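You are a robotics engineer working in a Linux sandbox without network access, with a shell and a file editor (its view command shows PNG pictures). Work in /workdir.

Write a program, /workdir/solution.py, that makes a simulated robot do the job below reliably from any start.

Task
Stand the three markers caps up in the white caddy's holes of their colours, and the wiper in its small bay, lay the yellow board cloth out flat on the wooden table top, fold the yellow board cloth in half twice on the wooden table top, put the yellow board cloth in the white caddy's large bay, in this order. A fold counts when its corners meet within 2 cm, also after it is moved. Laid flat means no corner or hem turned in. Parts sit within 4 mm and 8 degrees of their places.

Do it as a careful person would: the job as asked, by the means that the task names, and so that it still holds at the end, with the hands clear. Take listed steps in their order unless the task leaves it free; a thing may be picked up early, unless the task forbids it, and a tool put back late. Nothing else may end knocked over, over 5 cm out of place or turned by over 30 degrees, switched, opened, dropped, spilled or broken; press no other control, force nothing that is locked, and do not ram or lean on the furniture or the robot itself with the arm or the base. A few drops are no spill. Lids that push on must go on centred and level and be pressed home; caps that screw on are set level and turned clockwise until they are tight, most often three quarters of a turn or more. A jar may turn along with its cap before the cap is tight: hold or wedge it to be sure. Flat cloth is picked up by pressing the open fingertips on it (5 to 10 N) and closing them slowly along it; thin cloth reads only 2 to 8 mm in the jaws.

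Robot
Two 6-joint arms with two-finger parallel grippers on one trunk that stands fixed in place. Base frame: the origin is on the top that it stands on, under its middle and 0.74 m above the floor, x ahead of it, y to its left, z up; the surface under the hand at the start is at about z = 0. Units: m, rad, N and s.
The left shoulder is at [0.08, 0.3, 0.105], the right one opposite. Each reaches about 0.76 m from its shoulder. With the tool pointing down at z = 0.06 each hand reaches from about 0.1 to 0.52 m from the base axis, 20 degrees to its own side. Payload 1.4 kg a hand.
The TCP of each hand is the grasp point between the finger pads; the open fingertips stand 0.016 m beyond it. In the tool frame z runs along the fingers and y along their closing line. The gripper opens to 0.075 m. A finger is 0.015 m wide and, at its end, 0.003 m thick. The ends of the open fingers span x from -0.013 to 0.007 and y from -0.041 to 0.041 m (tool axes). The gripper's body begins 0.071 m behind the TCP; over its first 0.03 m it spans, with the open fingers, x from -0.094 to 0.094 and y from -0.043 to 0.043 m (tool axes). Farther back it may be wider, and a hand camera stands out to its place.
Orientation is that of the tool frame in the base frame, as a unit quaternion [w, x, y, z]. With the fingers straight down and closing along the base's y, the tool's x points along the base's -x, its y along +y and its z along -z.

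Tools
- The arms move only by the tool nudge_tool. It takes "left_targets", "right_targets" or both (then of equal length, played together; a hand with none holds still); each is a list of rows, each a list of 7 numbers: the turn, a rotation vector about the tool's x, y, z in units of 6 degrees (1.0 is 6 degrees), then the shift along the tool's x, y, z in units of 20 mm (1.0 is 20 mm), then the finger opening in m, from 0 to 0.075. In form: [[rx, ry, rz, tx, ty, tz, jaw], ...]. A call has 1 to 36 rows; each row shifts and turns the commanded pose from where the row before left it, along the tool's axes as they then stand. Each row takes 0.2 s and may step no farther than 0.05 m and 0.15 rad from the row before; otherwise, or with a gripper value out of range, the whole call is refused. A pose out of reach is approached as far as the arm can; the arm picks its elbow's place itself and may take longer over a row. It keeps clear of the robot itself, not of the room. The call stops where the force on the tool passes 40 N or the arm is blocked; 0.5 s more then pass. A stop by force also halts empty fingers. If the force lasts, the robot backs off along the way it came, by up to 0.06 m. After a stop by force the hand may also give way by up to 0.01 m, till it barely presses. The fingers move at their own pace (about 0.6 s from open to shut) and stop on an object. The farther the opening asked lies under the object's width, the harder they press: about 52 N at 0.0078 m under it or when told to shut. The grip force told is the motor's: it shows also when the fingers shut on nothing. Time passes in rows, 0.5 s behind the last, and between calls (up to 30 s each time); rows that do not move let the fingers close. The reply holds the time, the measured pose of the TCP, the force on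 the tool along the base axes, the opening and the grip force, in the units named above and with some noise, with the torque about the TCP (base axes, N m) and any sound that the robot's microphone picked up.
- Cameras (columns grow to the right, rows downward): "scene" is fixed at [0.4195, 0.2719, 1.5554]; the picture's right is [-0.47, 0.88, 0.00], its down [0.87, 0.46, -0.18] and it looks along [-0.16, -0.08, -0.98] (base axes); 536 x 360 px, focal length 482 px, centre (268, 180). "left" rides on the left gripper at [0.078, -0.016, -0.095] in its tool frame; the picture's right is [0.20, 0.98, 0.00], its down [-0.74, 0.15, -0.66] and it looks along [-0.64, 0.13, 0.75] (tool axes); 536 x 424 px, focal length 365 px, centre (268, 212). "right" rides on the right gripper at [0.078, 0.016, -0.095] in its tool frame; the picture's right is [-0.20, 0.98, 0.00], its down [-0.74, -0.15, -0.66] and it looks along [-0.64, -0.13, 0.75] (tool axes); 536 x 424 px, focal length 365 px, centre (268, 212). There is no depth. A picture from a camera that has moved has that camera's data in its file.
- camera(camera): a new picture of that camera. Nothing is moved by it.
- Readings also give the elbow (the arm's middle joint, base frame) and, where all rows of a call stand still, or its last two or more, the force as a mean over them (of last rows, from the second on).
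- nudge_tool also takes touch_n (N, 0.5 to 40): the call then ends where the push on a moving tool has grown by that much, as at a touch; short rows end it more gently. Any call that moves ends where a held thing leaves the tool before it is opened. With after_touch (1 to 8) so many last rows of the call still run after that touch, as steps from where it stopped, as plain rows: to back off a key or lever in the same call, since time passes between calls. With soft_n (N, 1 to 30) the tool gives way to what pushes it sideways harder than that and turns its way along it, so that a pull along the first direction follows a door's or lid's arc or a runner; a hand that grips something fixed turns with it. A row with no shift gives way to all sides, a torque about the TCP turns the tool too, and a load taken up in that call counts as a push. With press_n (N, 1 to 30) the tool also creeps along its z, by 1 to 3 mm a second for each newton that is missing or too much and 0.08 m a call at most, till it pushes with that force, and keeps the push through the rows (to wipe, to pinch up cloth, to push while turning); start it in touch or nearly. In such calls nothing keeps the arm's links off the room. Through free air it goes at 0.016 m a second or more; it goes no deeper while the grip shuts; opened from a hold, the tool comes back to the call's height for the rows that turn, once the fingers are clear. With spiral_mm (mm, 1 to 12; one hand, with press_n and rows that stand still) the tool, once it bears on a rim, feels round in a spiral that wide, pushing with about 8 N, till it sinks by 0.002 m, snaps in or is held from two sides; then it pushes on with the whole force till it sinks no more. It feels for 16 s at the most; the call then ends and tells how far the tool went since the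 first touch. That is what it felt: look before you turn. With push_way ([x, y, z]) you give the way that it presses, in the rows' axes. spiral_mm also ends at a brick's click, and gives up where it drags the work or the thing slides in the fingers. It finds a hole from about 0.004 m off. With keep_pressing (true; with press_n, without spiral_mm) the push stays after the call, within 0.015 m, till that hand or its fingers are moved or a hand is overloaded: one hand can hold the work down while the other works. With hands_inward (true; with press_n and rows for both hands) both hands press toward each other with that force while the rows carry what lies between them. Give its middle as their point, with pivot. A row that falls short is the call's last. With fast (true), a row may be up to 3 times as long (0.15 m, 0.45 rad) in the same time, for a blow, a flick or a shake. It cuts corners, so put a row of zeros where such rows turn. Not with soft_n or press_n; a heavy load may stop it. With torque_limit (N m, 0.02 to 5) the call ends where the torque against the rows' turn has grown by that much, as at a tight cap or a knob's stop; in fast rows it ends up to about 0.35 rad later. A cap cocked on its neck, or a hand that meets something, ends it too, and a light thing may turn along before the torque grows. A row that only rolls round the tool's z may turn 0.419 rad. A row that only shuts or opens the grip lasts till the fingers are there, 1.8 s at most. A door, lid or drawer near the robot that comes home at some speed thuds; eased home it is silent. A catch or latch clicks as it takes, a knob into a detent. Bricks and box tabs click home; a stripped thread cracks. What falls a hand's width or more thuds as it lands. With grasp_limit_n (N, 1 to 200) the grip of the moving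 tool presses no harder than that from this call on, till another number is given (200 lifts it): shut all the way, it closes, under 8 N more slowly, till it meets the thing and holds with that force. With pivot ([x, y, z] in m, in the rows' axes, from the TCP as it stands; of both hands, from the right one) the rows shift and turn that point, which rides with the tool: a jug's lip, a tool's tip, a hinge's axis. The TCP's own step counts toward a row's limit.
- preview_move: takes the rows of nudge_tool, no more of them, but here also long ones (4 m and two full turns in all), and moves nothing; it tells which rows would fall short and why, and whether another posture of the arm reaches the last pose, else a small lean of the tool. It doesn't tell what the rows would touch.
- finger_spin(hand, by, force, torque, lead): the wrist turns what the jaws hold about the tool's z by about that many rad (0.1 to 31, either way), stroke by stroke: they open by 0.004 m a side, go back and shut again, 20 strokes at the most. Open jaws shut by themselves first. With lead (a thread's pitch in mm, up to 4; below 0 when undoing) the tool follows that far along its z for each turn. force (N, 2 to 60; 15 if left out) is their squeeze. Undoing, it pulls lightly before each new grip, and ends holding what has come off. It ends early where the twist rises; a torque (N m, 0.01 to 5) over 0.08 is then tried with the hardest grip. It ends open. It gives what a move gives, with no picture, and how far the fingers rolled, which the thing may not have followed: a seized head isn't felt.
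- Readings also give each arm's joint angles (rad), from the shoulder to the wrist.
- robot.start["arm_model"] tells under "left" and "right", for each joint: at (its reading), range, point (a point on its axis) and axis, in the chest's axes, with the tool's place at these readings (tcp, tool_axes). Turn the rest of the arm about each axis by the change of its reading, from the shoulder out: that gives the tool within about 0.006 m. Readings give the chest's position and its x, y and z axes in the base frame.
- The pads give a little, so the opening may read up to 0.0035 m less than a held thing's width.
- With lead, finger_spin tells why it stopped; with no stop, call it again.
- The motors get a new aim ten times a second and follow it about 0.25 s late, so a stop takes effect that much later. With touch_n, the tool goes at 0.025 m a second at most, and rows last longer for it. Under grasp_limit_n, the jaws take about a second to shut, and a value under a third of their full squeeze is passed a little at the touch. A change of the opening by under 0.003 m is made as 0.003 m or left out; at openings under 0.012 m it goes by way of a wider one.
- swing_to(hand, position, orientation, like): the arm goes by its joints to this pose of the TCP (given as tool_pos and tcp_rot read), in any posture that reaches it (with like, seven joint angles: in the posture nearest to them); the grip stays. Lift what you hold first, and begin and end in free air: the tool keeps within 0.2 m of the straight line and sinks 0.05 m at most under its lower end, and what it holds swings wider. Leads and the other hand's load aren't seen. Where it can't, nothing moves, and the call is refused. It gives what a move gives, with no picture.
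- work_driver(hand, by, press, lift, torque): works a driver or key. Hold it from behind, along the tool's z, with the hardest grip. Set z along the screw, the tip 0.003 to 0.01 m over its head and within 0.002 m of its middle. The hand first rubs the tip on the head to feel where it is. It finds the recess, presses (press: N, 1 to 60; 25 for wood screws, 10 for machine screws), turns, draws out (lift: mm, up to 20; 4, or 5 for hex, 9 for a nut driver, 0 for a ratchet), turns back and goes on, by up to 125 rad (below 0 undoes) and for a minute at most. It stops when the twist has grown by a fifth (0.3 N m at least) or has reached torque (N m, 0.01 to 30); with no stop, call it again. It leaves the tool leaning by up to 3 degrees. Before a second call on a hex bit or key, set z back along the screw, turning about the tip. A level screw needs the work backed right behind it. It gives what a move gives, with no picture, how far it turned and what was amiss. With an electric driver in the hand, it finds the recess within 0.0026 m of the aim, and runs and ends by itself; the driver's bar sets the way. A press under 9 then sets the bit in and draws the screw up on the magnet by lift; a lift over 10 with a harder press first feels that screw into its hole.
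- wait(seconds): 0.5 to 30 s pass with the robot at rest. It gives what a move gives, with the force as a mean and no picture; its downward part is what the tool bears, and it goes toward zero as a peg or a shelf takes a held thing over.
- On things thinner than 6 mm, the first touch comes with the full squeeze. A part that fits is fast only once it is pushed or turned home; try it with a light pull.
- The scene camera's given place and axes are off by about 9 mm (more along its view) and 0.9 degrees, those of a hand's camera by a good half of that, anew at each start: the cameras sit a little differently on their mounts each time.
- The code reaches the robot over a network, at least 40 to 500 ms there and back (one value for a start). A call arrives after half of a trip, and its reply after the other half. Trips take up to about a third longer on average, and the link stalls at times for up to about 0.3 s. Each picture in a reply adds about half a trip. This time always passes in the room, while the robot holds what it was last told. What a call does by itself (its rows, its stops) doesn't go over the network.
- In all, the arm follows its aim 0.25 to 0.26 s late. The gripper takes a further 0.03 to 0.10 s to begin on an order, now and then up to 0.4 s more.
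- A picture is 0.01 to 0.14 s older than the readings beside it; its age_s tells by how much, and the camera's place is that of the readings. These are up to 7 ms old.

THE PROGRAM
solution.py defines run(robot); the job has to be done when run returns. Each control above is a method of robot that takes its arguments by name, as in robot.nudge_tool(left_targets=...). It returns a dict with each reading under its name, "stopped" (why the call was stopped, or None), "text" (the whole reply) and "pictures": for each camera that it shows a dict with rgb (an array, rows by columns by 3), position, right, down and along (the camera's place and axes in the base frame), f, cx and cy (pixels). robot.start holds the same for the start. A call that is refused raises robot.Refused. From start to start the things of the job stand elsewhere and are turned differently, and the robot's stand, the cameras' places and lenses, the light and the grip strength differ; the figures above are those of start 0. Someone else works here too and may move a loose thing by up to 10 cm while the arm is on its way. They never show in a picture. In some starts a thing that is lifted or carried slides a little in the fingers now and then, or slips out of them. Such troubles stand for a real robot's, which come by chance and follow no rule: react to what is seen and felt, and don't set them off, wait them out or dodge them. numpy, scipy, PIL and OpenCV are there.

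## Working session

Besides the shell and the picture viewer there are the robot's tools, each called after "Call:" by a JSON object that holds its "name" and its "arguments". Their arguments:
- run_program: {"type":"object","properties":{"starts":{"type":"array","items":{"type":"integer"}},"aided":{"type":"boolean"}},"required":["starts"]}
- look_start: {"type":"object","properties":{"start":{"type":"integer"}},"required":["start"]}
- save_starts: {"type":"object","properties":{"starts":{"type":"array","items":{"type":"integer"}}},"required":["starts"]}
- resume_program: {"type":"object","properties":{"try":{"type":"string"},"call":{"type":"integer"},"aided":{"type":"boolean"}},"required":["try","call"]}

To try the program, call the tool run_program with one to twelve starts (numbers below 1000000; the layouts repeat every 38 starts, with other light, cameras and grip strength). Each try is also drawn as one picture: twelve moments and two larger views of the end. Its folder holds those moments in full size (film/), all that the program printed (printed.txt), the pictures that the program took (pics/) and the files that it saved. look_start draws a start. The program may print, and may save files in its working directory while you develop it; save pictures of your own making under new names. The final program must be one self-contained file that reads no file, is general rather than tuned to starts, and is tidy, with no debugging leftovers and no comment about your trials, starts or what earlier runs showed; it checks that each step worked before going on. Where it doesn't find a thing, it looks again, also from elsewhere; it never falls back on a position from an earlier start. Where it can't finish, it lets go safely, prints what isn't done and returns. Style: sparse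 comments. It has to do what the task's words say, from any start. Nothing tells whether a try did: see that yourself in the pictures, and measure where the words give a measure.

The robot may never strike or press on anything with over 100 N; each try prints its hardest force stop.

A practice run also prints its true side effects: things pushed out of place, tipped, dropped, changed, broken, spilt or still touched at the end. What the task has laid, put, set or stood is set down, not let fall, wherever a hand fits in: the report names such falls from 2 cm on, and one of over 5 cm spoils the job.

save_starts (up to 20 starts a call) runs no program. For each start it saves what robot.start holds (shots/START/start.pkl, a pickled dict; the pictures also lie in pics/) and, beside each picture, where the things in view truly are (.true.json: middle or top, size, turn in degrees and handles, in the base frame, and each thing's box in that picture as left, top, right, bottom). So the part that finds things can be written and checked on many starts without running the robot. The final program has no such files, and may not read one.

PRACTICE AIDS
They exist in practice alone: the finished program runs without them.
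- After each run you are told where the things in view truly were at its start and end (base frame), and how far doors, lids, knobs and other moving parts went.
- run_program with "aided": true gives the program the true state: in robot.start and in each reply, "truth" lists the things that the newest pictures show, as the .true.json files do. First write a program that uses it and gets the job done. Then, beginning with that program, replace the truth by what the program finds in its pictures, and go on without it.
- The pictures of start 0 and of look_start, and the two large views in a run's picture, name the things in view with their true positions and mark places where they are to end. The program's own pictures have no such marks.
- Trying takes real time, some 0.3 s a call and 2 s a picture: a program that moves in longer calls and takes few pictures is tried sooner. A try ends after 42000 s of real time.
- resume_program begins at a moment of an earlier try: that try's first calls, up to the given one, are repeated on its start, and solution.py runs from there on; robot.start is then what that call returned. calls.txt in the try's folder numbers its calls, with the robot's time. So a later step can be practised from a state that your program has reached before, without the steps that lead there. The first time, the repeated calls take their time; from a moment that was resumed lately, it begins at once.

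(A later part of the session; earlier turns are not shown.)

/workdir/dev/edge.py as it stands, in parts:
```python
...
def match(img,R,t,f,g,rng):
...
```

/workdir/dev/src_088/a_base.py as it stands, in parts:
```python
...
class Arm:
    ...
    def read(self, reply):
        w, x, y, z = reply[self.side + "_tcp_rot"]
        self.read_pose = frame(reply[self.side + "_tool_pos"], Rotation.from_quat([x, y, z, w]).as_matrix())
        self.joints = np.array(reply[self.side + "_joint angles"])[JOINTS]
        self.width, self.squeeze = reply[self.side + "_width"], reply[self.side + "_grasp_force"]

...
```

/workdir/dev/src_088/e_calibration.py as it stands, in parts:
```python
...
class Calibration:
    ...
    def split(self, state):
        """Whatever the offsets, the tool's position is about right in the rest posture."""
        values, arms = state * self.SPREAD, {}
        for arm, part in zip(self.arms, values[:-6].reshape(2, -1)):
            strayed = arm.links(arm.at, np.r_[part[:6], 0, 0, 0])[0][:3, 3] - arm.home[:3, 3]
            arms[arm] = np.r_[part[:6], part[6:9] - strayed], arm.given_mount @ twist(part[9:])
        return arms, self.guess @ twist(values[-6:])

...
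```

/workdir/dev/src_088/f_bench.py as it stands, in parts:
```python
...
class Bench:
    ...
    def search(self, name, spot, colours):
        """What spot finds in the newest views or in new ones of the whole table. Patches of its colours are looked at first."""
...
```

```bash
cd /workdir && cat > dev/t94.py <<'E'
import re,sys,glob,numpy as np
from itertools import combinations
def mx(C): return max(np.linalg.norm(a-b) for a,b in combinations(C,2))
for f in sorted(sum((glob.glob(f'/workdir/runs/{b}_start*/log.txt') for b in sys.argv[1:]),[])):
    order=None; L=open(f).read().splitlines()
    for i,l in enumerate(L):
        m=re.search(r'TRUTH (FLAT|RESULT \w+) (\[.*)',l)
        if not m: continue
        try: C=np.array(eval(m[2])[0],float)
        except Exception: continue
        nxt=next((x.split()[1] for x in L[i:] if x.startswith('==')),'end')
        est=[re.search(r'est (\S+)',x)[1] for x in L[i:i+next((k for k,x in enumerate(L[i:]) if x.startswith('==')),60)] if 'SPREAD' in x]
        if m[1]=='FLAT':
            c=C-C.mean(0); order=[int(np.argmax(c[:,0]*x+c[:,1]*y)) for x,y in ((-1,1),(-1,-1),(1,-1),(1,1))]; continue
        if order is None: continue
        NL,NR,FR,FL=C[order]; d=lambda a,b:str((a-b).astype(int).tolist()).ljust(15)
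        if 'once' in m[1]: print(f[14:26],'F1  own',order[0],'NL-FL',d(NL,FL),'NR-FR',d(NR,FR),'zs',int(FL[2]),int(FR[2]),est,'->',nxt)
        else: print(f[14:26],'   ',m[1][7:].ljust(10),'NR',d(NR,FR),'NL',d(NL,FR),'FL',d(FL,FR),'max %.0f'%mx(C),est,'->',nxt)
E
python3 dev/t94.py 084 087
```

```text
084_start118 F1  own 3 NL-FL [-8, -10, 1]    NR-FR [-3, 0, 2]      zs 2 1 ['18.8'] -> spread
084_start118 F1  own 0 NL-FL [32, -10, -8]   NR-FR [-6, -11, 8]    zs 9 3 ['38.1'] -> spread
084_start119 F1  own 1 NL-FL [-14, -6, 1]    NR-FR [-1, 2, 2]      zs 3 3 ['13.8', '5.6'] -> fold_again
084_start119 F1  own 0 NL-FL [-8, 7, -2]     NR-FR [-21, 58, -2]   zs 10 4 ['20.1'] -> spread
084_start119 F1  own 3 NL-FL [-22, -49, 2]   NR-FR [1, 8, 0]       zs 1 4 ['34.1'] -> spread
084_start119 F1  own 3 NL-FL [-12, 4, 9]     NR-FR [1, 4, 9]       zs 1 1 ['13.9', '9.1'] -> fold_again
084_start119     fold_again NR [0, 2, 6]       NL [9, 1, 7]       FL [18, 11, 10]    max 23 ['22.4'] -> flatten
084_start119     flatten    NR [0, 3, 3]       NL [10, 2, 3]      FL [20, 11, 5]     max 23 ['17.5'] -> stow
084_start119     stow       NR [0, 2, 3]       NL [12, 0, 2]      FL [20, 4, 5]      max 21 [] -> slide
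084_start119     slide      NR [-1, 1, 3]      NL [11, -1, 2]     FL [20, 3, 5]      max 21 [] -> slide
084_start119     slide      NR [0, 2, 3]       NL [11, -1, 2]     FL [20, 3, 5]      max 21 [] -> slide
084_start119     slide      NR [0, 2, 3]       NL [11, -1, 2]     FL [20, 3, 5]      max 21 [] -> spread
084_start120 F1  own 1 NL-FL [-3, -17, 4]    NR-FR [3, 8, 4]       zs 1 2 ['18.0'] -> spread
084_start120 F1  own 2 NL-FL [-5, 2, 6]      NR-FR [-3, 3, 2]      zs 1 1 ['8.2', '5.0'] -> fold_again
084_start120     fold_again NR [-3, 2, 2]      NL [0, 2, 6]       FL [-2, 13, 23]    max 26 ['38.4'] -> flatten
084_start120     flatten    NR [-2, 2, 2]      NL [1, 1, 4]       FL [4, 8, 19]      max 21 ['30.0'] -> spread
084_start120 F1  own 3 NL-FL [-19, 4, 15]    NR-FR [7, 17, 1]      zs 1 1 ['4.1', '18.8'] -> spread
084_start120 F1  own 0 NL-FL [-5, 4, 7]      NR-FR [-4, 10, 17]    zs 1 1 ['7.6', '29.0'] -> spread
084_start121 F1  own 0 NL-FL [-215, -56, 72] NR-FR [-21, 50, 4]    zs 1 1 [] -> spread
084_start121 F1  own 3 NL-FL [-40, -42, -2]  NR-FR [-2, 3, 1]      zs 6 3 ['43.3'] -> spread
084_start121 F1  own 2 NL-FL [-7, 4, 4]      NR-FR [-1, 33, -4]    zs 3 7 ['9.9', '24.4'] -> spread
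084_start121 F1  own 2 NL-FL [-2, 2, 5]      NR-FR [1, 6, 11]      zs 1 3 ['4.8', '13.1'] -> fold_again
084_start121     fold_again NR [2, 3, 3]       NL [11, 2, 3]      FL [12, 6, 13]     max 19 ['10.4'] -> stow
084_start121     stow       NR [0, 0, 3]       NL [10, -2, 2]     FL [9, 0, 14]      max 17 [] -> slide
084_start121     slide      NR [0, 0, 2]       NL [11, -2, 2]     FL [9, 0, 14]      max 17 [] -> slide
084_start121     slide      NR [1, 0, 2]       NL [11, -2, 2]     FL [10, 0, 14]     max 17 [] -> slide
084_start121     slide      NR [0, -1, 3]      NL [10, -2, 2]     FL [9, 0, 14]      max 17 [] -> spread
084_start122 F1  own 1 NL-FL [-2, -3, 2]     NR-FR [-4, -3, 1]     zs 1 1 ['4.6', '7.5'] -> fold_again
084_start122     fold_again NR [-4, -3, 0]     NL [4, 4, 4]       FL [8, 6, 5]       max 16 ['17.3'] -> stow
084_start122     slide      NR [-3, -3, 1]     NL [5, 1, 4]       FL [8, 5, 4]       max 14 [] -> slide
084_start122     slide      NR [-4, -4, 1]     NL [4, 0, 4]       FL [8, 5, 4]       max 15 [] -> slide
084_start122     slide      NR [-3, -3, 1]     NL [4, 1, 4]       FL [8, 5, 4]       max 14 [] -> spread
084_start122 F1  own 2 NL-FL [-1, 1, 1]      NR-FR [-1, 18, 2]     zs 3 1 ['4.4', '44.6'] -> spread
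084_start122 F1  own 1 NL-FL [-12, 7, 0]     NR-FR [28, 22, -3]    zs 1 4 [] -> spread
084_start122 F1  own 3 NL-FL [1, -4, 4]      NR-FR [-4, -3, 2]     zs 2 1 ['6.8', '7.9'] -> fold_again
084_start122     fold_again NR [-3, -3, 1]     NL [8, 7, 0]       FL [9, 7, 5]       max 16 ['18.5'] -> stow
084_start123 F1  own 2 NL-FL [-7, -5, 13]    NR-FR [-9, -3, 2]     zs 1 3 ['14.5', '14.1'] -> fold_again
084_start123     fold_again NR [-9, -3, 2]     NL [-3, -5, 2]     FL [1, -1, 16]     max 17 ['14.1'] -> stow
084_start123     stow       NR [-7, -2, 1]     NL [-1, -4, 2]     FL [2, 0, 16]      max 18 [] -> slide
084_start123     slide      NR [-8, -2, 1]     NL [-2, -5, 2]     FL [1, -1, 16]     max 18 [] -> slide
084_start123     slide      NR [-8, -2, 1]     NL [-2, -5, 2]     FL [1, 0, 16]      max 18 [] -> slide
084_start123     slide      NR [-7, -2, 1]     NL [-1, -5, 2]     FL [1, 0, 16]      max 17 [] -> spread
084_start123 F1  own 3 NL-FL [-5, -2, 8]     NR-FR [-5, -1, 1]     zs 1 1 ['9.7', '6.5'] -> fold_again
084_start123     fold_again NR [-4, -1, 1]     NL [7, 4, 0]       FL [13, 6, 8]      max 20 ['17.9'] -> stow
084_start123     stow       NR [-5, -1, 1]     NL [7, 1, 0]       FL [11, 5, 7]      max 18 [] -> slide
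084_start123     slide      NR [-4, 0, 1]      NL [8, 2, 0]       FL [11, 6, 7]      max 17 [] -> slide
084_start123     slide      NR [-4, 0, 1]      NL [8, 2, 0]       FL [11, 6, 7]      max 17 [] -> slide
084_start123     slide      NR [-4, 0, 1]      NL [7, 2, 0]       FL [11, 6, 7]      max 17 [] -> spread
084_start123 F1  own 0 NL-FL [14, -1, -1]    NR-FR [15, 2, 6]      zs 2 2 ['4.8', '5.8'] -> fold_again
084_start123     fold_again NR [16, 0, 3]      NL [28, 3, 6]      FL [11, 6, 15]     max 29 ['21.4'] -> flatten
084_start123     flatten    NR [16, 0, 2]      NL [28, 3, 5]      FL [11, 5, 15]     max 29 ['21.6'] -> spread
084_start123 F1  own 3 NL-FL [-5, 4, 5]      NR-FR [-1, 6, 6]      zs 3 6 ['8.5', '10.6'] -> fold_again
084_start123     fold_again NR [-1, 4, 2]      NL [8, 3, 3]       FL [15, 16, 7]     max 23 ['25.0'] -> flatten
084_start123     flatten    NR [-1, 4, 1]      NL [8, 2, 2]       FL [16, 15, 7]     max 23 ['24.2'] -> spread
084_start123 F1  own 3 NL-FL [-9, 0, 2]      NR-FR [-6, 1, 5]      zs 1 2 ['10.2', '10.5'] -> fold_again
084_start123     fold_again NR [-5, 1, 2]      NL [-1, 0, 4]      FL [7, 5, 9]       max 14 ['11.1'] -> stow
084_start123     stow       NR [-4, 0, 2]      NL [0, -2, 4]      FL [10, 4, 7]      max 15 [] -> slide
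084_start123     slide      NR [-4, -1, 2]     NL [0, -2, 4]      FL [9, 4, 7]       max 15 [] -> slide
084_start123     slide      NR [-4, -1, 2]     NL [0, -2, 4]      FL [9, 4, 7]       max 15 [] -> slide
084_start123     slide      NR [-4, 0, 2]      NL [0, -1, 4]      FL [9, 5, 7]       max 15 ['13.7', '14.0'] -> end
084_start124 F1  own 3 NL-FL [-1, -2, 5]     NR-FR [-1, -1, 2]     zs 1 1 ['6.6', '4.6'] -> fold_again
084_start124     fold_again NR [0, 0, 2]       NL [39, 19, 0]     FL [53, 34, 0]     max 63 [] -> spread
084_start124 F1  own 2 NL-FL [0, 0, 2]       NR-FR [0, 6, 14]      zs 2 1 ['5.0', '11.7'] -> fold_again
084_start124     fold_again NR [2, 1, 1]       NL [14, -1, 3]     FL [14, 1, 4]      max 15 ['10.2'] -> stow
084_start124     stow       NR [1, 0, 2]       NL [13, -5, 1]     FL [11, -4, 3]     max 14 ['7.9', '7.8'] -> spread
084_start124     stow       NR [1, 0, 2]       NL [13, -5, 1]     FL [11, -4, 3]     max 14 [] -> spread
084_start124 F1  own 0 NL-FL [-41, 6, 9]     NR-FR [7, 34, 30]     zs 2 1 [] -> spread
084_start125 F1  own 3 NL-FL [0, -1, 5]      NR-FR [-2, 2, 2]      zs 4 1 ['6.5', '4.4'] -> fold_again
084_start125     fold_again NR [-1, 1, 2]      NL [7, -1, 3]      FL [16, 11, 2]     max 20 ['18.3'] -> stow
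084_start125     stow       NR [-1, 2, 1]      NL [7, 0, 15]      FL [21, -1, 16]    max 27 [] -> slide
084_start125     slide      NR [-1, 3, 1]      NL [9, 0, 12]      FL [22, 0, 5]      max 24 [] -> slide
084_start125     slide      NR [-1, 3, 1]      NL [9, 0, 12]      FL [22, 1, 5]      max 23 [] -> slide
084_start125     slide      NR [-1, 2, 1]      NL [9, 0, 11]      FL [22, 0, 4]      max 23 [] -> spread
084_start125 F1  own 0 NL-FL [-14, 14, 3]    NR-FR [10, 17, 9]     zs 1 1 ['20.3'] -> spread
084_start125 F1  own 3 NL-FL [-11, 4, 8]     NR-FR [1, 7, 1]       zs 3 2 ['13.4', '8.6'] -> fold_again
084_start125     fold_again NR [1, 7, 1]       NL [-5, 1, 11]     FL [5, 15, 17]     max 23 ['27.3'] -> flatten
084_start125     flatten    NR [1, 7, 1]       NL [-4, 1, 11]     FL [7, 12, 11]     max 18 ['21.9'] -> spread
084_start125 F1  own 0 NL-FL [0, -6, 6]      NR-FR [-11, -3, 0]    zs 1 1 ['10.1', '14.5'] -> fold_again
084_start125     fold_again NR [-10, -5, 0]    NL [0, -7, 7]      FL [0, -8, 10]     max 14 ['10.3'] -> stow
084_start125     stow       NR [-11, -4, 0]    NL [-1, -8, 5]     FL [1, -7, 8]      max 15 ['9.8', '10.4'] -> spread
084_start125     stow       NR [-11, -4, 0]    NL [-1, -8, 5]     FL [1, -7, 8]      max 15 [] -> spread
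084_start125 F1  own 1 NL-FL [-5, -5, 18]    NR-FR [1, -1, 7]      zs 3 1 ['20.8'] -> spread
084_start126 F1  own 3 NL-FL [-6, 3, 1]      NR-FR [0, 4, 2]       zs 1 1 ['7.9', '6.4'] -> fold_again
084_start126     fold_again NR [0, 4, 2]       NL [50, 35, 11]    FL [58, 69, -2]    max 90 [] -> spread
084_start127 F1  own 2 NL-FL [28, -22, 0]    NR-FR [-5, -16, 0]    zs 1 1 ['34.1'] -> spread
084_start127 F1  own 2 NL-FL [1, -3, 10]     NR-FR [-6, -2, 1]     zs 1 1 ['8.7', '8.9'] -> fold_again
084_start127     fold_again NR [-6, -3, 1]     NL [-12, -11, 1]   FL [-15, -6, 22]   max 27 ['30.0'] -> flatten
084_start127     flatten    NR [-6, -3, 1]     NL [-10, -11, 1]   FL [-14, -8, 20]   max 26 ['28.6'] -> spread
084_start127 F1  own 0 NL-FL [1, 3, 2]       NR-FR [0, 4, 15]      zs 3 1 ['6.0', '11.9'] -> fold_again
084_start127     fold_again NR [2, 1, 1]       NL [14, -4, 4]     FL [12, 2, 6]      max 15 ['8.3'] -> stow
084_start127     stow       NR [1, -1, 2]      NL [12, -7, 2]     FL [10, -4, 5]     max 14 [] -> slide
084_start127     slide      NR [1, -1, 2]      NL [13, -6, 2]     FL [10, -4, 5]     max 14 [] -> slide
084_start127     slide      NR [2, -1, 2]      NL [13, -6, 2]     FL [10, -4, 5]     max 14 ['9.6', '9.0'] -> end
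084_start128 F1  own 0 NL-FL [-3, 2, 1]      NR-FR [-2, 2, 11]     zs 3 1 ['5.0', '11.2'] -> fold_again
084_start128     fold_again NR [1, 1, 6]       NL [3, -2, 9]      FL [6, 2, 8]       max 10 ['10.1'] -> stow
084_start128     stow       NR [-1, -2, 5]     NL [1, -4, 7]      FL [3, -1, 8]      max 9 ['7.6', '10.7'] -> spread
084_start128     stow       NR [-1, -2, 5]     NL [1, -4, 7]      FL [3, -1, 8]      max 9 [] -> spread
084_start128 F1  own 0 NL-FL [-8, 7, -1]     NR-FR [1, 11, 11]     zs 4 1 ['14.0', '21.1'] -> spread
084_start128 F1  own 3 NL-FL [-2, -12, 5]    NR-FR [-2, 4, 3]      zs 5 3 ['15.7'] -> spread
084_start129 F1  own 3 NL-FL [-53, -3, 4]    NR-FR [-38, 5, 5]     zs 1 1 [] -> spread
084_start129 F1  own 2 NL-FL [8, -3, 2]      NR-FR [-1, 0, 10]     zs 1 1 ['9.4', '11.7'] -> fold_again
084_start129     fold_again NR [0, -1, 5]      NL [9, 3, 15]      FL [-3, 9, 23]     max 25 ['32.2'] -> flatten
084_start129     flatten    NR [-1, -1, 4]     NL [9, 2, 13]      FL [-1, 6, 21]     max 22 ['30.8'] -> spread
084_start129 F1  own 3 NL-FL [-8, -9, 17]    NR-FR [-9, -3, -1]    zs 1 3 ['30.2'] -> spread
084_start129 F1  own 2 NL-FL [-5, 7, 0]      NR-FR [8, 7, 1]       zs 1 1 ['10.8', '15.9'] -> spread
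087_start130 F1  own 1 NL-FL [-24, -40, -1]  NR-FR [-7, 5, 14]     zs 3 1 ['51.4'] -> spread
087_start130 F1  own 0 NL-FL [0, -3, 2]      NR-FR [-12, 12, 20]   zs 9 2 ['7.7', '21.1'] -> spread
087_start130 F1  own 2 NL-FL [-1, 4, 2]      NR-FR [2, 9, 3]       zs 2 2 ['4.5', '14.8'] -> fold_again
087_start130     fold_again NR [3, 5, 1]       NL [4, -6, 10]     FL [4, 1, 15]      max 16 ['15.7'] -> stow
087_start130     stow       NR [2, 3, 1]       NL [1, -6, 8]      FL [-1, -3, 14]    max 15 ['12.4', '13.1'] -> end
087_start131 F1  own 3 NL-FL [-28, -37, -4]  NR-FR [-2, 4, 2]      zs 6 1 ['30.4'] -> spread
087_start131 F1  own 0 NL-FL [-4, -3, 0]     NR-FR [-6, 7, 2]      zs 7 2 ['10.8', '10.5'] -> fold_again
087_start131     fold_again NR [-7, -1, 3]     NL [-4, 1, 3]      FL [-1, 2, 4]      max 8 [] -> spread
087_start131 F1  own 0 NL-FL [-1, 3, 2]      NR-FR [3, 4, 4]       zs 3 1 ['4.8', '10.5'] -> fold_again
087_start131     fold_again NR [3, 3, 4]       NL [5, -1, 6]      FL [7, 4, 7]       max 11 ['10.2'] -> stow
087_start131     stow       NR [1, 0, 3]       NL [4, -2, 5]      FL [5, 2, 7]       max 9 ['8.2', '8.1'] -> spread
087_start131     stow       NR [1, 0, 3]       NL [4, -2, 5]      FL [5, 2, 7]       max 9 [] -> spread
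087_start131 F1  own 1 NL-FL [-8, 2, 7]      NR-FR [4, 4, 1]       zs 4 9 ['10.2', '10.1'] -> fold_again
087_start131     fold_again NR [2, 3, 1]       NL [2, -3, 3]      FL [8, 7, 7]       max 13 ['13.0'] -> stow
087_start131     stow       NR [2, 2, 1]       NL [2, -4, 3]      FL [8, 4, 7]       max 11 ['11.9', '11.4'] -> spread
087_start131     stow       NR [2, 2, 1]       NL [2, -4, 3]      FL [8, 4, 7]       max 11 [] -> spread
087_start132 F1  own 3 NL-FL [-9, 7, 2]      NR-FR [0, 6, 2]       zs 1 1 ['12.8', '10.3'] -> fold_again
087_start132     fold_again NR [0, 6, 2]       NL [9, 8, 10]      FL [18, 16, 9]     max 26 ['25.4'] -> flatten
087_start132     flatten    NR [0, 7, 2]       NL [10, 7, 7]      FL [19, 14, 8]     max 25 ['24.6'] -> spread
087_start135 F1  own 2 NL-FL [-1, 0, 9]      NR-FR [-2, 1, 1]      zs 1 2 ['5.4', '4.8'] -> fold_again
087_start135     fold_again NR [-2, 1, 2]      NL [-13, -4, 11]   FL [-15, 6, 26]    max 31 ['34.9'] -> flatten
087_start135     flatten    NR [-1, 1, 2]      NL [-13, -5, 9]    FL [-13, 2, 22]    max 26 ['28.1'] -> spread
087_start135 F1  own 2 NL-FL [0, 1, 7]       NR-FR [8, 10, 6]      zs 1 -2 ['5.4', '14.6'] -> fold_again
087_start135     fold_again NR [5, 8, -1]      NL [7, -3, 7]      FL [6, 3, 25]      max 26 ['12.4'] -> stow
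087_start135     stow       NR [4, -2, 3]      NL [1, -2, 15]     FL [0, 3, 22]      max 22 [] -> slide
087_start135     slide      NR [4, -1, 2]      NL [0, -5, 6]      FL [0, 1, 19]      max 19 [] -> slide
087_start135     slide      NR [4, -1, 2]      NL [0, -4, 6]      FL [-1, 2, 19]     max 19 ['19.0'] -> spread
087_start135 F1  own 3 NL-FL [24, -1, 0]     NR-FR [21, 1, -5]     zs 1 1 ['9.0', '4.7'] -> fold_again
087_start135     fold_again NR [21, -1, -3]    NL [17, -10, 11]   FL [-9, -8, 12]    max 34 ['16.3'] -> flatten
087_start135     flatten    NR [21, -1, -3]    NL [18, -10, 12]   FL [-9, -8, 10]    max 33 ['16.1'] -> spread
087_start135 F1  own 2 NL-FL [-2, -1, 8]     NR-FR [-33, 37, 2]    zs 1 3 ['4.7', '40.6'] -> spread
087_start136 F1  own 3 NL-FL [-5, 0, 9]      NR-FR [0, 2, 1]       zs 1 5 ['7.1', '6.9'] -> fold_again
087_start136     fold_again NR [-1, 2, 1]      NL [38, 40, -4]    FL [56, 69, -9]    max 89 [] -> spread
087_start136 F1  own 0 NL-FL [-6, 13, -1]    NR-FR [19, 17, 2]     zs 2 2 ['16.7'] -> spread
087_start136 F1  own 3 NL-FL [-32, -38, 1]   NR-FR [-4, 4, 2]      zs 1 1 ['3.9', '9.3'] -> fold_again
087_start136     fold_again NR [-4, 4, 2]      NL [-37, 27, 9]    FL [4, 9, 14]      max 47 ['16.4'] -> flatten
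087_start136     flatten    NR [-4, 4, 2]      NL [-37, 25, 7]    FL [4, 7, 5]       max 45 ['12.1'] -> stow
087_start136     stow       NR [-5, 1, 2]      NL [-33, 27, 6]    FL [4, 2, 8]       max 45 ['9.9', '10.2'] -> spread
087_start136     stow       NR [-5, 1, 2]      NL [-33, 27, 6]    FL [4, 2, 8]       max 45 [] -> spread
087_start136 F1  own 1 NL-FL [-29, -44, -1]  NR-FR [10, 9, 2]      zs 4 1 ['25.3'] -> spread
087_start137 F1  own 0 NL-FL [2, -2, 6]      NR-FR [4, 1, 5]       zs 1 1 ['7.1', '8.6'] -> fold_again
087_start137     fold_again NR [5, 1, 3]       NL [1, 3, 5]       FL [3, 10, 20]     max 23 ['20.0'] -> flatten
087_start137     flatten    NR [5, 1, 1]       NL [4, 3, 3]       FL [6, 7, 8]       max 12 ['11.4'] -> stow
087_start137     stow       NR [2, -1, 2]      NL [0, -3, 3]      FL [0, 2, 7]       max 7 ['8.0', '8.1'] -> spread
087_start137     stow       NR [2, -1, 2]      NL [0, -3, 3]      FL [0, 2, 7]       max 7 [] -> spread
087_start137 F1  own 3 NL-FL [-9, -13, 2]    NR-FR [1, 2, 1]       zs 1 7 ['4.9', '13.9'] -> fold_again
087_start137     fold_again NR [2, 3, 0]       NL [19, 63, -7]    FL [48, 55, -14]   max 74 [] -> spread
087_start138 F1  own 0 NL-FL [-8, 5, 2]      NR-FR [3, 6, 1]       zs 5 5 ['10.7', '8.9'] -> fold_again
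087_start138     fold_again NR [3, 5, 1]       NL [3, -4, 2]      FL [7, 4, 4]       max 9 ['12.2'] -> stow
087_start138     stow       NR [1, 2, 1]       NL [0, -6, 1]      FL [4, -1, 4]      max 8 ['10.3', '10.8'] -> spread
087_start138     stow       NR [1, 2, 1]       NL [0, -6, 1]      FL [4, -1, 4]      max 8 [] -> spread
087_start138 F1  own 3 NL-FL [0, 4, 7]       NR-FR [2, 5, 3]       zs 1 2 ['5.7', '8.0'] -> fold_again
087_start138     fold_again NR [2, 5, 2]       NL [4, -2, 0]      FL [2, 4, 10]      max 12 ['11.8'] -> stow
087_start138     stow       NR [1, 1, 1]       NL [1, -5, 1]      FL [1, 0, 9]       max 9 [] -> slide
087_start138     slide      NR [1, 2, 1]       NL [1, -4, 1]      FL [1, 0, 9]       max 9 ['10.5', '11.1'] -> spread
087_start138     slide      NR [1, 2, 1]       NL [1, -4, 1]      FL [1, 0, 9]       max 9 [] -> spread
087_start138 F1  own 0 NL-FL [2, -4, -1]     NR-FR [-5, -4, 8]     zs 11 3 ['7.5', '11.6'] -> fold_again
087_start138     fold_again NR [-4, -4, 2]     NL [-2, -5, 4]     FL [-2, -2, 6]     max 7 ['8.1'] -> stow
087_start138     stow       NR [-3, -5, 3]     NL [-3, -7, 4]     FL [-4, -3, 7]     max 9 ['9.3', '9.6'] -> spread
087_start138     stow       NR [-3, -5, 3]     NL [-3, -7, 4]     FL [-4, -3, 7]     max 9 [] -> spread
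087_start138 F1  own 3 NL-FL [-5, 0, 2]      NR-FR [-4, 2, 7]      zs 1 1 ['7.1', '9.5'] -> fold_again
087_start138     fold_again NR [-4, 2, 2]      NL [-1, -4, 11]    FL [7, 0, 12]      max 15 ['11.3'] -> stow
087_start138     stow       NR [-3, 1, 2]      NL [0, -7, 11]     FL [7, -4, 12]     max 15 [] -> slide
087_start138     slide      NR [-3, 1, 2]      NL [-1, -6, 11]    FL [6, -4, 12]     max 14 ['15.7', '12.5'] -> end
087_start139 F1  own 2 NL-FL [-5, -2, 2]     NR-FR [-5, 2, 13]     zs 1 1 ['3.8', '29.5'] -> spread
087_start139 F1  own 2 NL-FL [-2, -3, 2]     NR-FR [-19, 32, -1]   zs 1 3 ['7.1', '28.0'] -> spread
087_start139 F1  own 2 NL-FL [2, 4, 11]      NR-FR [-3, 4, 10]     zs 1 1 ['5.0', '11.4'] -> fold_again
087_start139     fold_again NR [-2, 3, 2]      NL [2, -2, 6]      FL [-6, 11, 21]    max 24 ['18.2'] -> flatten
087_start139     flatten    NR [-2, 3, 2]      NL [2, -2, 4]      FL [1, 7, 15]      max 17 ['15.7'] -> stow
087_start139     stow       NR [-3, 0, 1]      NL [1, -4, 4]      FL [-2, 3, 13]     max 13 ['14.1', '16.7'] -> spread
087_start139     stow       NR [-3, 0, 1]      NL [1, -4, 4]      FL [-2, 3, 13]     max 13 [] -> spread
087_start139 F1  own 2 NL-FL [2, 0, 7]       NR-FR [1, -2, 2]      zs 1 8 ['7.0', '13.7'] -> fold_again
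087_start139     fold_again NR [1, -2, 2]      NL [12, 2, 7]      FL [-4, 14, 27]    max 31 ['46.5'] -> flatten
087_start139     flatten    NR [1, -2, 2]      NL [13, 2, 6]      FL [7, 5, 16]      max 18 ['17.9'] -> spread
087_start140 F1  own 3 NL-FL [0, -1, 6]      NR-FR [0, 1, 4]       zs 1 2 ['6.5', '5.0'] -> fold_again
087_start140     fold_again NR [0, 0, 1]       NL [6, 0, 4]       FL [5, 4, 21]      max 22 ['41.4'] -> flatten
087_start140     flatten    NR [0, 1, 2]       NL [7, -1, 4]      FL [9, -2, 7]      max 12 ['7.7'] -> stow
087_start140     stow       NR [-1, -1, 1]     NL [6, -3, 3]      FL [8, -3, 6]      max 10 [] -> slide
087_start140     slide      NR [-1, -2, 1]     NL [6, -4, 3]      FL [8, -3, 6]      max 10 ['7.9', '8.1'] -> spread
087_start140     slide      NR [-1, -2, 1]     NL [6, -4, 3]      FL [8, -3, 6]      max 10 [] -> spread
087_start140 F1  own 0 NL-FL [0, -1, 2]      NR-FR [-6, 0, 6]      zs 1 1 ['6.0', '8.6'] -> fold_again
087_start140     fold_again NR [-5, -1, 5]     NL [1, 7, 7]       FL [3, 10, 16]     max 19 ['17.0'] -> flatten
087_start140     flatten    NR [-5, -1, 5]     NL [1, 7, 6]       FL [4, 10, 13]     max 17 ['17.8'] -> spread
087_start140 F1  own 1 NL-FL [-9, 3, 7]      NR-FR [1, 3, 4]       zs 1 1 ['12.2', '7.5'] -> fold_again
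087_start140     fold_again NR [1, 2, 1]       NL [-4, -3, 4]     FL [3, 0, 11]      max 11 ['8.7'] -> stow
087_start140     stow       NR [0, 2, 2]       NL [-4, -5, 5]     FL [2, 0, 9]       max 9 ['12.3', '11.6'] -> spread
087_start140     stow       NR [0, 2, 2]       NL [-4, -5, 5]     FL [2, 0, 9]       max 9 [] -> spread
087_start140 F1  own 0 NL-FL [-2, 0, 2]      NR-FR [-6, 1, 0]      zs 1 4 ['4.8', '7.9'] -> fold_again
087_start140     fold_again NR [-6, 0, 1]      NL [1, -2, 3]      FL [3, 1, 4]       max 10 ['9.5'] -> stow
087_start140     stow       NR [-5, 0, 1]      NL [2, -3, 3]      FL [3, -3, 4]      max 9 ['7.8', '8.2'] -> spread
087_start140     stow       NR [-5, 0, 1]      NL [2, -3, 3]      FL [3, -3, 4]      max 9 [] -> spread
087_start140 F1  own 0 NL-FL [-2, 1, 2]      NR-FR [-2, 2, 1]      zs 1 2 ['4.6', '7.0'] -> fold_again
087_start140     fold_again NR [-3, 2, 2]      NL [2, -4, 3]      FL [1, -1, 7]      max 8 ['8.0'] -> stow
087_start140     stow       NR [-2, 0, 2]      NL [2, -6, 3]      FL [0, -6, 7]      max 9 ['7.5', '7.4'] -> end
087_start141 F1  own 1 NL-FL [-21, -35, 3]   NR-FR [27, 22, 4]     zs 1 1 [] -> spread
087_start141 F1  own 1 NL-FL [3, -5, 1]      NR-FR [2, -2, 7]      zs 3 1 ['7.1', '6.3'] -> fold_again
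087_start141     fold_again NR [3, -2, 2]      NL [19, 5, 6]      FL [16, 5, 8]      max 21 ['17.8'] -> flatten
087_start141     flatten    NR [3, -2, 1]      NL [19, 4, 5]      FL [17, 5, 7]      max 20 ['18.1'] -> spread
087_start141 F1  own 2 NL-FL [-7, 0, 2]      NR-FR [-4, 0, 1]      zs 1 4 ['4.3', '8.4'] -> fold_again
087_start141     fold_again NR [-3, -1, 1]     NL [1, -3, 8]      FL [2, 5, 21]      max 22 ['31.7'] -> flatten
087_start141     flatten    NR [-3, -1, 1]     NL [1, -4, 7]      FL [3, 2, 17]      max 17 ['11.8'] -> stow
087_start141     stow       NR [-3, -1, 1]     NL [1, -5, 8]      FL [0, 1, 21]      max 21 [] -> slide
087_start141     slide      NR [-3, -1, 1]     NL [1, -5, 8]      FL [0, 1, 20]      max 20 ['15.2', '14.8'] -> spread
087_start141     slide      NR [-3, -1, 1]     NL [1, -5, 8]      FL [0, 1, 20]      max 20 [] -> spread
087_start141 F1  own 2 NL-FL [-1, -4, 12]    NR-FR [-4, -2, 2]     zs 1 1 ['11.8', '9.0'] -> fold_again
087_start141     fold_again NR [-4, -2, 4]     NL [-10, -6, 12]   FL [-11, 0, 25]    max 27 ['28.0'] -> flatten
087_start141     flatten    NR [-3, -1, 5]     NL [-10, -6, 9]    FL [-9, -2, 20]    max 22 ['20.1'] -> spread
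```

```bash
cd /workdir && cat > dev/t95.py <<'E'
import re,sys,glob,numpy as np
from collections import Counter
rows=[]
for f in sorted(sum((glob.glob(f'/workdir/runs/{b}_start*/log.txt') for b in sys.argv[1:]),[])):
    L=open(f).read().splitlines(); last=None; C=None; pre=None
    for i,l in enumerate(L):
        if l.startswith('=='): 
            last=l.split()[1]; 
            if last=='smooth': pre=cur
        m=re.search(r'TRUTH measured (\[.*)',l)
        if m:
            try: C=np.array(eval(m[1])[0],float)
            except Exception: C=None
        m=re.match(r'  quad (\S+) (\[\[.*\]\]) (\[.*?\]) dents (\[.*?\]) blunts (\[.*?\]) (\[.*\])',l)
        if m and C is not None:
            q=np.array(eval(m[2])); cur=dict(share=float(m[1]),q=q,len=eval(m[3]),dents=eval(m[4]),bl=eval(m[5]))
            idx=[int(np.argmin(np.linalg.norm(C[:,:2]-p,axis=1))) for p in q]; cur.update(idx=idx,z=C[idx,2].astype(int).tolist())
            T=C[idx]; cur['tl']=np.linalg.norm(np.roll(T,-1,0)-T,axis=1).astype(int).tolist()
            if last=='smooth' and cur['share']>.9:
                nxt=next((x.split()[1] for x in L[i:] if x.startswith('==')),'end'); rows.append((f[14:26],pre,cur,nxt)); last=None
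tot=Counter()
for f,p,c,n in rows:
    if '-v' in sys.argv: print(f,c['idx'],'pre bl',p['bl'],'z',p['z'],'| post bl',c['bl'],'z',c['z'],'len',c['len'],'d',c['dents'],n)
    tot['all']+=1; tot[n]+=1
    for k in range(4):
        if c['bl'][k]>10.5: tot[('NL','NR','FR','FL')[k],'weak' if c['idx'][k]%2 else 'strong','up' if c['z'][k]>6 else 'low']+=1
        if p['bl'][k]>10.5: tot['pre',('NL','NR','FR','FL')[k],'up' if p['z'][k]>6 else 'low','fixed' if c['bl'][k]<=10.5 else 'stays']+=1
        else: tot['pre',('NL','NR','FR','FL')[k],'ok','stays ok' if c['bl'][k]<=10.5 else 'broken']+=1
for k in sorted(tot,key=str): print(k,tot[k])
E
python3 dev/t95.py 084 087
```

```text
('FL', 'weak', 'low') 9
('FL', 'weak', 'up') 3
('FR', 'strong', 'low') 2
('FR', 'weak', 'low') 8
('FR', 'weak', 'up') 13
('NL', 'weak', 'low') 3
('NL', 'weak', 'up') 21
('NR', 'weak', 'low') 3
('NR', 'weak', 'up') 14
('pre', 'FL', 'low', 'fixed') 9
('pre', 'FL', 'low', 'stays') 7
('pre', 'FL', 'ok', 'broken') 4
('pre', 'FL', 'ok', 'stays ok') 178
('pre', 'FL', 'up', 'stays') 1
('pre', 'FR', 'low', 'fixed') 5
('pre', 'FR', 'low', 'stays') 8
('pre', 'FR', 'ok', 'broken') 2
('pre', 'FR', 'ok', 'stays ok') 169
('pre', 'FR', 'up', 'fixed') 2
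('pre', 'FR', 'up', 'stays') 13
('pre', 'NL', 'low', 'fixed') 2
('pre', 'NL', 'low', 'stays') 3
('pre', 'NL', 'ok', 'broken') 6
('pre', 'NL', 'ok', 'stays ok') 165
('pre', 'NL', 'up', 'fixed') 8
('pre', 'NL', 'up', 'stays') 15
('pre', 'NR', 'low', 'fixed') 5
('pre', 'NR', 'low', 'stays') 2
('pre', 'NR', 'ok', 'broken') 7
('pre', 'NR', 'ok', 'stays ok') 165
('pre', 'NR', 'up', 'fixed') 12
('pre', 'NR', 'up', 'stays') 8
all 199
fold_once 82
spread 117
```

```bash
cd /workdir && cat > dev/t96.py <<'E'
import re,sys,glob,numpy as np
from collections import Counter
rows=[]
for f in sorted(sum((glob.glob(f'/workdir/runs/{b}_start*/log.txt') for b in sys.argv[1:]),[])):
    L=open(f).read().splitlines(); last=None; C=None; pre=None
    for i,l in enumerate(L):
        if l.startswith('=='): 
            last=l.split()[1]; 
            if last=='smooth': pre=cur
        m=re.search(r'TRUTH measured (\[.*)',l)
        if m:
            try: C=np.array(eval(m[1])[0],float)
            except Exception: C=None
        m=re.match(r'  quad (\S+) (\[\[.*\]\]) (\[.*?\]) dents (\[.*?\]) blunts (\[.*?\]) (\[.*\])',l)
        if m and C is not None:
            q=np.array(eval(m[2])); cur=dict(share=float(m[1]),q=q,len=eval(m[3]),dents=eval(m[4]),bl=eval(m[5]),sk=m[6])
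            idx=[int(np.argmin(np.linalg.norm(C[:,:2]-p,axis=1))) for p in q]; cur.update(idx=idx,z=C[idx,2].astype(int).tolist())
            T=C[idx,:2]; c=T.mean(0); cur['diag']=[int(np.linalg.norm(T[0]-T[2])),int(np.linalg.norm(T[1]-T[3]))]
            w=idx[0]%2==0; mid=(T[0]+T[2])/2 if w else (T[1]+T[3])/2
            cur['inn']=[int(cur['diag'][0 if w else 1]/2-np.linalg.norm(t-mid)) for t in T]
            if last=='smooth' and cur['share']>.9:
                j=next((k for k in range(i,len(L)) if L[k].startswith('==')),None); nxt=L[j].split()[1] if j else 'end'; res=''
                if nxt=='fold_once':
                    k=next((k for k in range(j+1,len(L)) if L[k].startswith('==')),len(L)-1); r=[x for x in L[j:k] if 'RESULT fold_once' in x]
                    if r:
                        R=np.array(eval(r[0].split('fold_once')[1])[0],float)[idx]; res='L %s R %s'%((R[0]-R[3]).astype(int).tolist(),(R[1]-R[2]).astype(int).tolist())
                rows.append((f[14:26],pre,cur,nxt,res)); last=None
for f,p,c,n,res in rows:
    w=[k for k in range(4) if c['idx'][k]%2]
    why=[x for x,b in (('len',max(abs(np.array(c['len'])-292))>12),('dent',max(c['dents'])>11),('blunt',max(c['bl'])>10.5),('skew',max(map(int,re.findall(r'\d+',c['sk'])))>3),('near',c['q'][:,0].min()<166)) if b]
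    print(f[9:],' '.join('%s bl%2d z%2d in%2d (z%2d)|'%(('NL','NR','FR','FL')[k],c['bl'][k],c['z'][k],c['inn'][k],p['z'][k]) for k in w),'d',max(c['dents']),','.join(why),'F' if n=='fold_once' else '-',res)
E
python3 dev/t96.py 087
```

```text
130 NR bl 4 z24 in15 (z26)| FL bl 1 z 1 in 0 (z 1)| d 14 len,dent,skew - 
130 NL bl 3 z 3 in 2 (z 1)| FR bl 3 z 1 in 5 (z-3)| d 11 len,skew - 
130 NL bl 6 z 6 in 3 (z12)| FR bl 6 z 1 in 0 (z 1)| d 9  F L [-24, -40, -1] R [-7, 5, 14]
130 NR bl 2 z 1 in 3 (z 1)| FL bl 1 z12 in 3 (z12)| d 6  F L [0, -3, 2] R [-12, 12, 20]
130 NL bl 1 z 1 in 2 (z 1)| FR bl11 z 1 in 3 (z 1)| d 10 blunt - 
130 NL bl 5 z 5 in51 (z 6)| FR bl12 z 1 in 2 (z 0)| d 22 len,dent,blunt,skew - 
130 NR bl 4 z 4 in 0 (z 4)| FL bl15 z19 in30 (z19)| d 8 blunt - 
130 NL bl16 z 1 in22 (z 1)| FR bl 1 z 1 in 2 (z 1)| d 9 blunt - 
130 NR bl 4 z23 in14 (z18)| FL bl 8 z13 in20 (z13)| d 16 len,dent,skew - 
130 NR bl10 z12 in 6 (z12)| FL bl 3 z 9 in 6 (z 9)| d 6  F 
130 NR bl 9 z12 in 4 (z11)| FL bl 3 z 9 in 7 (z 9)| d 9  F L [-1, 4, 2] R [2, 9, 3]
131 NL bl10 z18 in14 (z18)| FR bl 4 z 1 in 3 (z 1)| d 6  F L [-28, -37, -4] R [-2, 4, 2]
131 NR bl 2 z 1 in 0 (z 1)| FL bl 2 z13 in 5 (z14)| d 8  F 
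131 NR bl 3 z 1 in 0 (z 1)| FL bl 1 z14 in 3 (z14)| d 7  F L [-4, -3, 0] R [-6, 7, 2]
131 NR bl 3 z 2 in 3 (z 1)| FL bl 3 z 7 in 0 (z 7)| d 8  F L [-1, 3, 2] R [3, 4, 4]
131 NR bl14 z 1 in28 (z 1)| FL bl 5 z 1 in 5 (z 0)| d 14 len,dent,blunt,skew - 
131 NL bl 4 z 1 in 1 (z 3)| FR bl13 z20 in17 (z20)| d 9 blunt - 
131 NL bl 2 z 1 in 1 (z 1)| FR bl11 z20 in17 (z20)| d 8 blunt - 
131 NL bl 3 z 1 in 1 (z 1)| FR bl14 z20 in17 (z20)| d 8 blunt - 
131 NL bl 4 z 1 in 1 (z 1)| FR bl14 z20 in18 (z20)| d 7 blunt - 
131 NL bl 2 z 1 in 1 (z 1)| FR bl10 z20 in17 (z20)| d 6  F L [-8, 2, 7] R [4, 4, 1]
132 NL bl 3 z 3 in 0 (z 9)| FR bl 4 z 1 in 1 (z 1)| d 6  F L [-9, 7, 2] R [0, 6, 2]
132 NL bl13 z21 in19 (z22)| FR bl 2 z 1 in 1 (z 1)| d 16 len,dent,blunt,skew - 
132 NR bl 8 z29 in25 (z29)| FL bl13 z 1 in 5 (z 1)| d 15 len,dent,blunt,skew - 
132 NL bl15 z25 in18 (z27)| FR bl 7 z 1 in 3 (z 1)| d 15 len,dent,blunt,skew - 
132 NR bl13 z20 in25 (z20)| FL bl 4 z 1 in 2 (z 1)| d 11 len,blunt,skew - 
132 NL bl 5 z28 in36 (z27)| FR bl19 z 1 in15 (z 1)| d 24 len,dent,blunt,skew - 
132 NL bl 4 z13 in 6 (z 4)| FR bl10 z 1 in 9 (z 1)| d 11 skew - 
132 NR bl15 z21 in13 (z14)| FL bl 4 z 1 in 5 (z 1)| d 12 len,dent,blunt,skew - 
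133 NL bl 8 z26 in24 (z26)| FR bl 5 z 1 in 0 (z 1)| d 17 len,dent,skew - 
133 NR bl 4 z 7 in 6 (z10)| FL bl 5 z 1 in 4 (z-7)| d 8  F 
133 NR bl13 z20 in17 (z20)| FL bl 6 z 1 in 5 (z 0)| d 18 len,dent,blunt,skew - 
133 NR bl15 z16 in 8 (z17)| FL bl 4 z 1 in 4 (z-2)| d 22 len,dent,blunt,skew - 
133 NL bl 4 z 3 in 2 (z 4)| FR bl 4 z 5 in 7 (z 5)| d 9 near - 
135 NL bl10 z 1 in49 (z 1)| FR bl 2 z 1 in 0 (z 1)| d 17 len,dent,skew - 
135 NR bl 9 z11 in 8 (z11)| FL bl 5 z 1 in-1 (z 0)| d 7  F L [-1, 0, 9] R [-2, 1, 1]
135 NR bl 2 z 1 in 2 (z 1)| FL bl 2 z 1 in 1 (z 1)| d 7  F L [0, 1, 7] R [8, 10, 6]
135 NL bl 6 z16 in 1 (z21)| FR bl 1 z 1 in 0 (z 1)| d 6  F L [24, -1, 0] R [21, 1, -5]
135 NR bl 6 z12 in 6 (z11)| FL bl 4 z 2 in-2 (z 1)| d 5  F L [-2, -1, 8] R [-33, 37, 2]
136 NL bl 3 z 2 in 0 (z 3)| FR bl 1 z 8 in 4 (z 8)| d 3  F L [-5, 0, 9] R [0, 2, 1]
136 NR bl 5 z 2 in 1 (z 5)| FL bl 3 z 1 in 0 (z 1)| d 3  F L [-6, 13, -1] R [19, 17, 2]
136 NL bl 5 z 9 in-1 (z11)| FR bl 4 z 1 in-2 (z 1)| d 7  F L [-32, -38, 1] R [-4, 4, 2]
136 NR bl18 z20 in15 (z20)| FL bl 5 z 5 in 9 (z 4)| d 20 len,dent,blunt,skew - 
136 NR bl16 z20 in13 (z20)| FL bl 6 z 5 in 6 (z 5)| d 21 len,dent,blunt,skew - 
136 NL bl 7 z11 in 5 (z14)| FR bl11 z 1 in 9 (z 1)| d 6 blunt - 
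136 NR bl17 z21 in22 (z21)| FL bl 1 z 3 in 7 (z 3)| d 20 len,dent,blunt,skew - 
136 NL bl 4 z11 in 8 (z16)| FR bl13 z 1 in 8 (z 1)| d 6 blunt,near - 
136 NR bl18 z20 in24 (z20)| FL bl 3 z 4 in 5 (z 4)| d 22 len,dent,blunt,skew - 
136 NR bl15 z20 in23 (z20)| FL bl 3 z 4 in 6 (z 3)| d 22 len,dent,blunt,skew - 
136 NL bl 4 z13 in 7 (z21)| FR bl10 z 1 in11 (z 1)| d 7  F L [-29, -44, -1] R [10, 9, 2]
136 NR bl 2 z 1 in11 (z 1)| FL bl 1 z 9 in-6 (z 9)| d 12 len,dent - 
136 NR bl 1 z 1 in 2 (z 1)| FL bl 1 z10 in 0 (z10)| d 3  F 
136 NL bl12 z 1 in26 (z 1)| FR bl11 z10 in10 (z10)| d 18 len,dent,blunt,skew - 
136 NR bl 2 z 2 in 1 (z 2)| FL bl11 z19 in14 (z19)| d 11 blunt F 
136 NR bl 1 z 1 in 3 (z 1)| FL bl12 z19 in16 (z19)| d 11 blunt - 
137 NL bl 2 z 1 in43 (z 1)| FR bl 2 z 1 in-1 (z 2)| d 10 len,skew - 
137 NL bl 6 z 1 in43 (z 1)| FR bl 3 z 2 in-1 (z 1)| d 15 len,dent,skew - 
137 NR bl 5 z 1 in 8 (z 1)| FL bl 6 z12 in 2 (z12)| d 7  F L [2, -2, 6] R [4, 1, 5]
137 NR bl 4 z 7 in 3 (z 7)| FL bl19 z 1 in 4 (z 1)| d 15 dent,blunt - 
137 NR bl13 z15 in 9 (z 5)| FL bl15 z 1 in 6 (z 1)| d 12 len,dent,blunt - 
137 NL bl14 z21 in18 (z21)| FR bl12 z 1 in10 (z 1)| d 10 len,blunt,skew - 
137 NL bl16 z20 in28 (z20)| FR bl16 z 1 in14 (z 0)| d 19 len,dent,blunt,skew - 
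137 NL bl 6 z 5 in 0 (z 1)| FR bl 5 z 9 in12 (z 9)| d 11  F L [-9, -13, 2] R [1, 2, 1]
137 NR bl 7 z22 in42 (z22)| FL bl 8 z11 in12 (z11)| d 23 len,dent,skew - 
137 NL bl 6 z 2 in 5 (z 1)| FR bl 4 z 1 in 5 (z 1)| d 7 skew - 
137 NR bl 3 z23 in45 (z22)| FL bl 4 z 3 in 8 (z-5)| d 18 len,dent,skew - 
137 NL bl16 z18 in19 (z18)| FR bl 3 z 1 in 7 (z 1)| d 16 len,dent,blunt,skew - 
138 NL bl 6 z 1 in33 (z 1)| FR bl 1 z 1 in 0 (z 1)| d 20 len,dent,skew,near - 
138 NR bl 6 z16 in 5 (z19)| FL bl 8 z18 in 9 (z18)| d 8  - 
138 NL bl 4 z 1 in 3 (z18)| FR bl 3 z 1 in 2 (z 1)| d 7 near - 
138 NR bl 6 z 9 in 0 (z16)| FL bl 3 z 5 in 5 (z 5)| d 5  F L [-8, 5, 2] R [3, 6, 1]
138 NL bl10 z16 in 6 (z13)| FR bl 4 z 2 in-2 (z 2)| d 6  F L [0, 4, 7] R [2, 5, 3]
138 NR bl 2 z 1 in 0 (z 1)| FL bl 3 z15 in 7 (z16)| d 7  F L [2, -4, -1] R [-5, -4, 8]
138 NL bl11 z18 in 8 (z18)| FR bl 1 z 1 in 2 (z 0)| d 6 blunt - 
138 NL bl10 z17 in 8 (z18)| FR bl 2 z 1 in 3 (z 1)| d 6  F L [-5, 0, 2] R [-4, 2, 7]
139 NR bl 2 z 7 in 3 (z 2)| FL bl 6 z 1 in 0 (z 0)| d 8  F L [-5, -2, 2] R [-5, 2, 13]
139 NR bl 5 z10 in14 (z17)| FL bl17 z 1 in 4 (z-1)| d 14 len,dent,blunt,near - 
139 NL bl 9 z22 in25 (z25)| FR bl 8 z 1 in 5 (z 1)| d 7 len,near - 
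139 NR bl 7 z11 in 6 (z12)| FL bl 7 z 1 in 9 (z 1)| d 11  F L [-2, -3, 2] R [-19, 32, -1]
139 NL bl 5 z 1 in41 (z 1)| FR bl 1 z 8 in 0 (z 8)| d 20 len,dent,skew - 
139 NR bl 2 z 3 in 2 (z14)| FL bl 8 z 1 in11 (z 0)| d 5  F L [2, 4, 11] R [-3, 4, 10]
139 NL bl12 z12 in 9 (z17)| FR bl 4 z 3 in 3 (z 3)| d 5 blunt - 
139 NR bl 3 z 1 in-1 (z 1)| FL bl 9 z 1 in 3 (z-5)| d 4  F L [2, 0, 7] R [1, -2, 2]
140 NL bl 5 z 1 in 0 (z 1)| FR bl 2 z 1 in 3 (z 1)| d 10  F L [0, -1, 6] R [0, 1, 4]
140 NR bl 3 z 1 in 7 (z 1)| FL bl 6 z 1 in 0 (z 1)| d 9  F L [0, -1, 2] R [-6, 0, 6]
140 NL bl 2 z 3 in 1 (z 3)| FR bl 5 z 1 in 3 (z 1)| d 6  F L [-9, 3, 7] R [1, 3, 4]
140 NR bl 1 z 3 in 5 (z 2)| FL bl 3 z 4 in 0 (z 4)| d 7  F L [-2, 0, 2] R [-6, 1, 0]
140 NR bl 2 z 5 in 3 (z 5)| FL bl 2 z 1 in-2 (z 1)| d 8  F L [-2, 1, 2] R [-2, 2, 1]
141 NL bl 4 z 1 in 0 (z 1)| FR bl 3 z 1 in 2 (z 1)| d 8  F L [-21, -35, 3] R [27, 22, 4]
141 NR bl 4 z27 in24 (z22)| FL bl 2 z 1 in 1 (z 0)| d 20 len,dent,skew - 
141 NL bl 2 z 8 in 2 (z 1)| FR bl 3 z 1 in 7 (z 1)| d 9  - 
141 NL bl 1 z 7 in 3 (z 3)| FR bl 3 z 1 in 5 (z 1)| d 10  F L [3, -5, 1] R [2, -2, 7]
141 NR bl 3 z10 in 1 (z11)| FL bl10 z 1 in 7 (z-1)| d 8  F L [-7, 0, 2] R [-4, 0, 1]
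141 NL bl14 z25 in25 (z26)| FR bl 2 z 1 in 5 (z 1)| d 13 len,dent,blunt,skew,near - 
141 NL bl19 z26 in26 (z25)| FR bl 4 z 1 in 7 (z 1)| d 18 len,dent,blunt,skew - 
141 NR bl 8 z22 in23 (z22)| FL bl12 z 1 in10 (z 1)| d 17 len,dent,blunt,skew - 
141 NL bl 2 z15 in 8 (z 7)| FR bl10 z 1 in 6 (z 1)| d 10  - 
141 NR bl10 z15 in11 (z16)| FL bl 8 z 1 in 5 (z 0)| d 8 len,skew - 
141 NR bl 9 z15 in 3 (z15)| FL bl10 z 1 in 8 (z-1)| d 8  F L [-1, -4, 12] R [-4, -2, 2]
```

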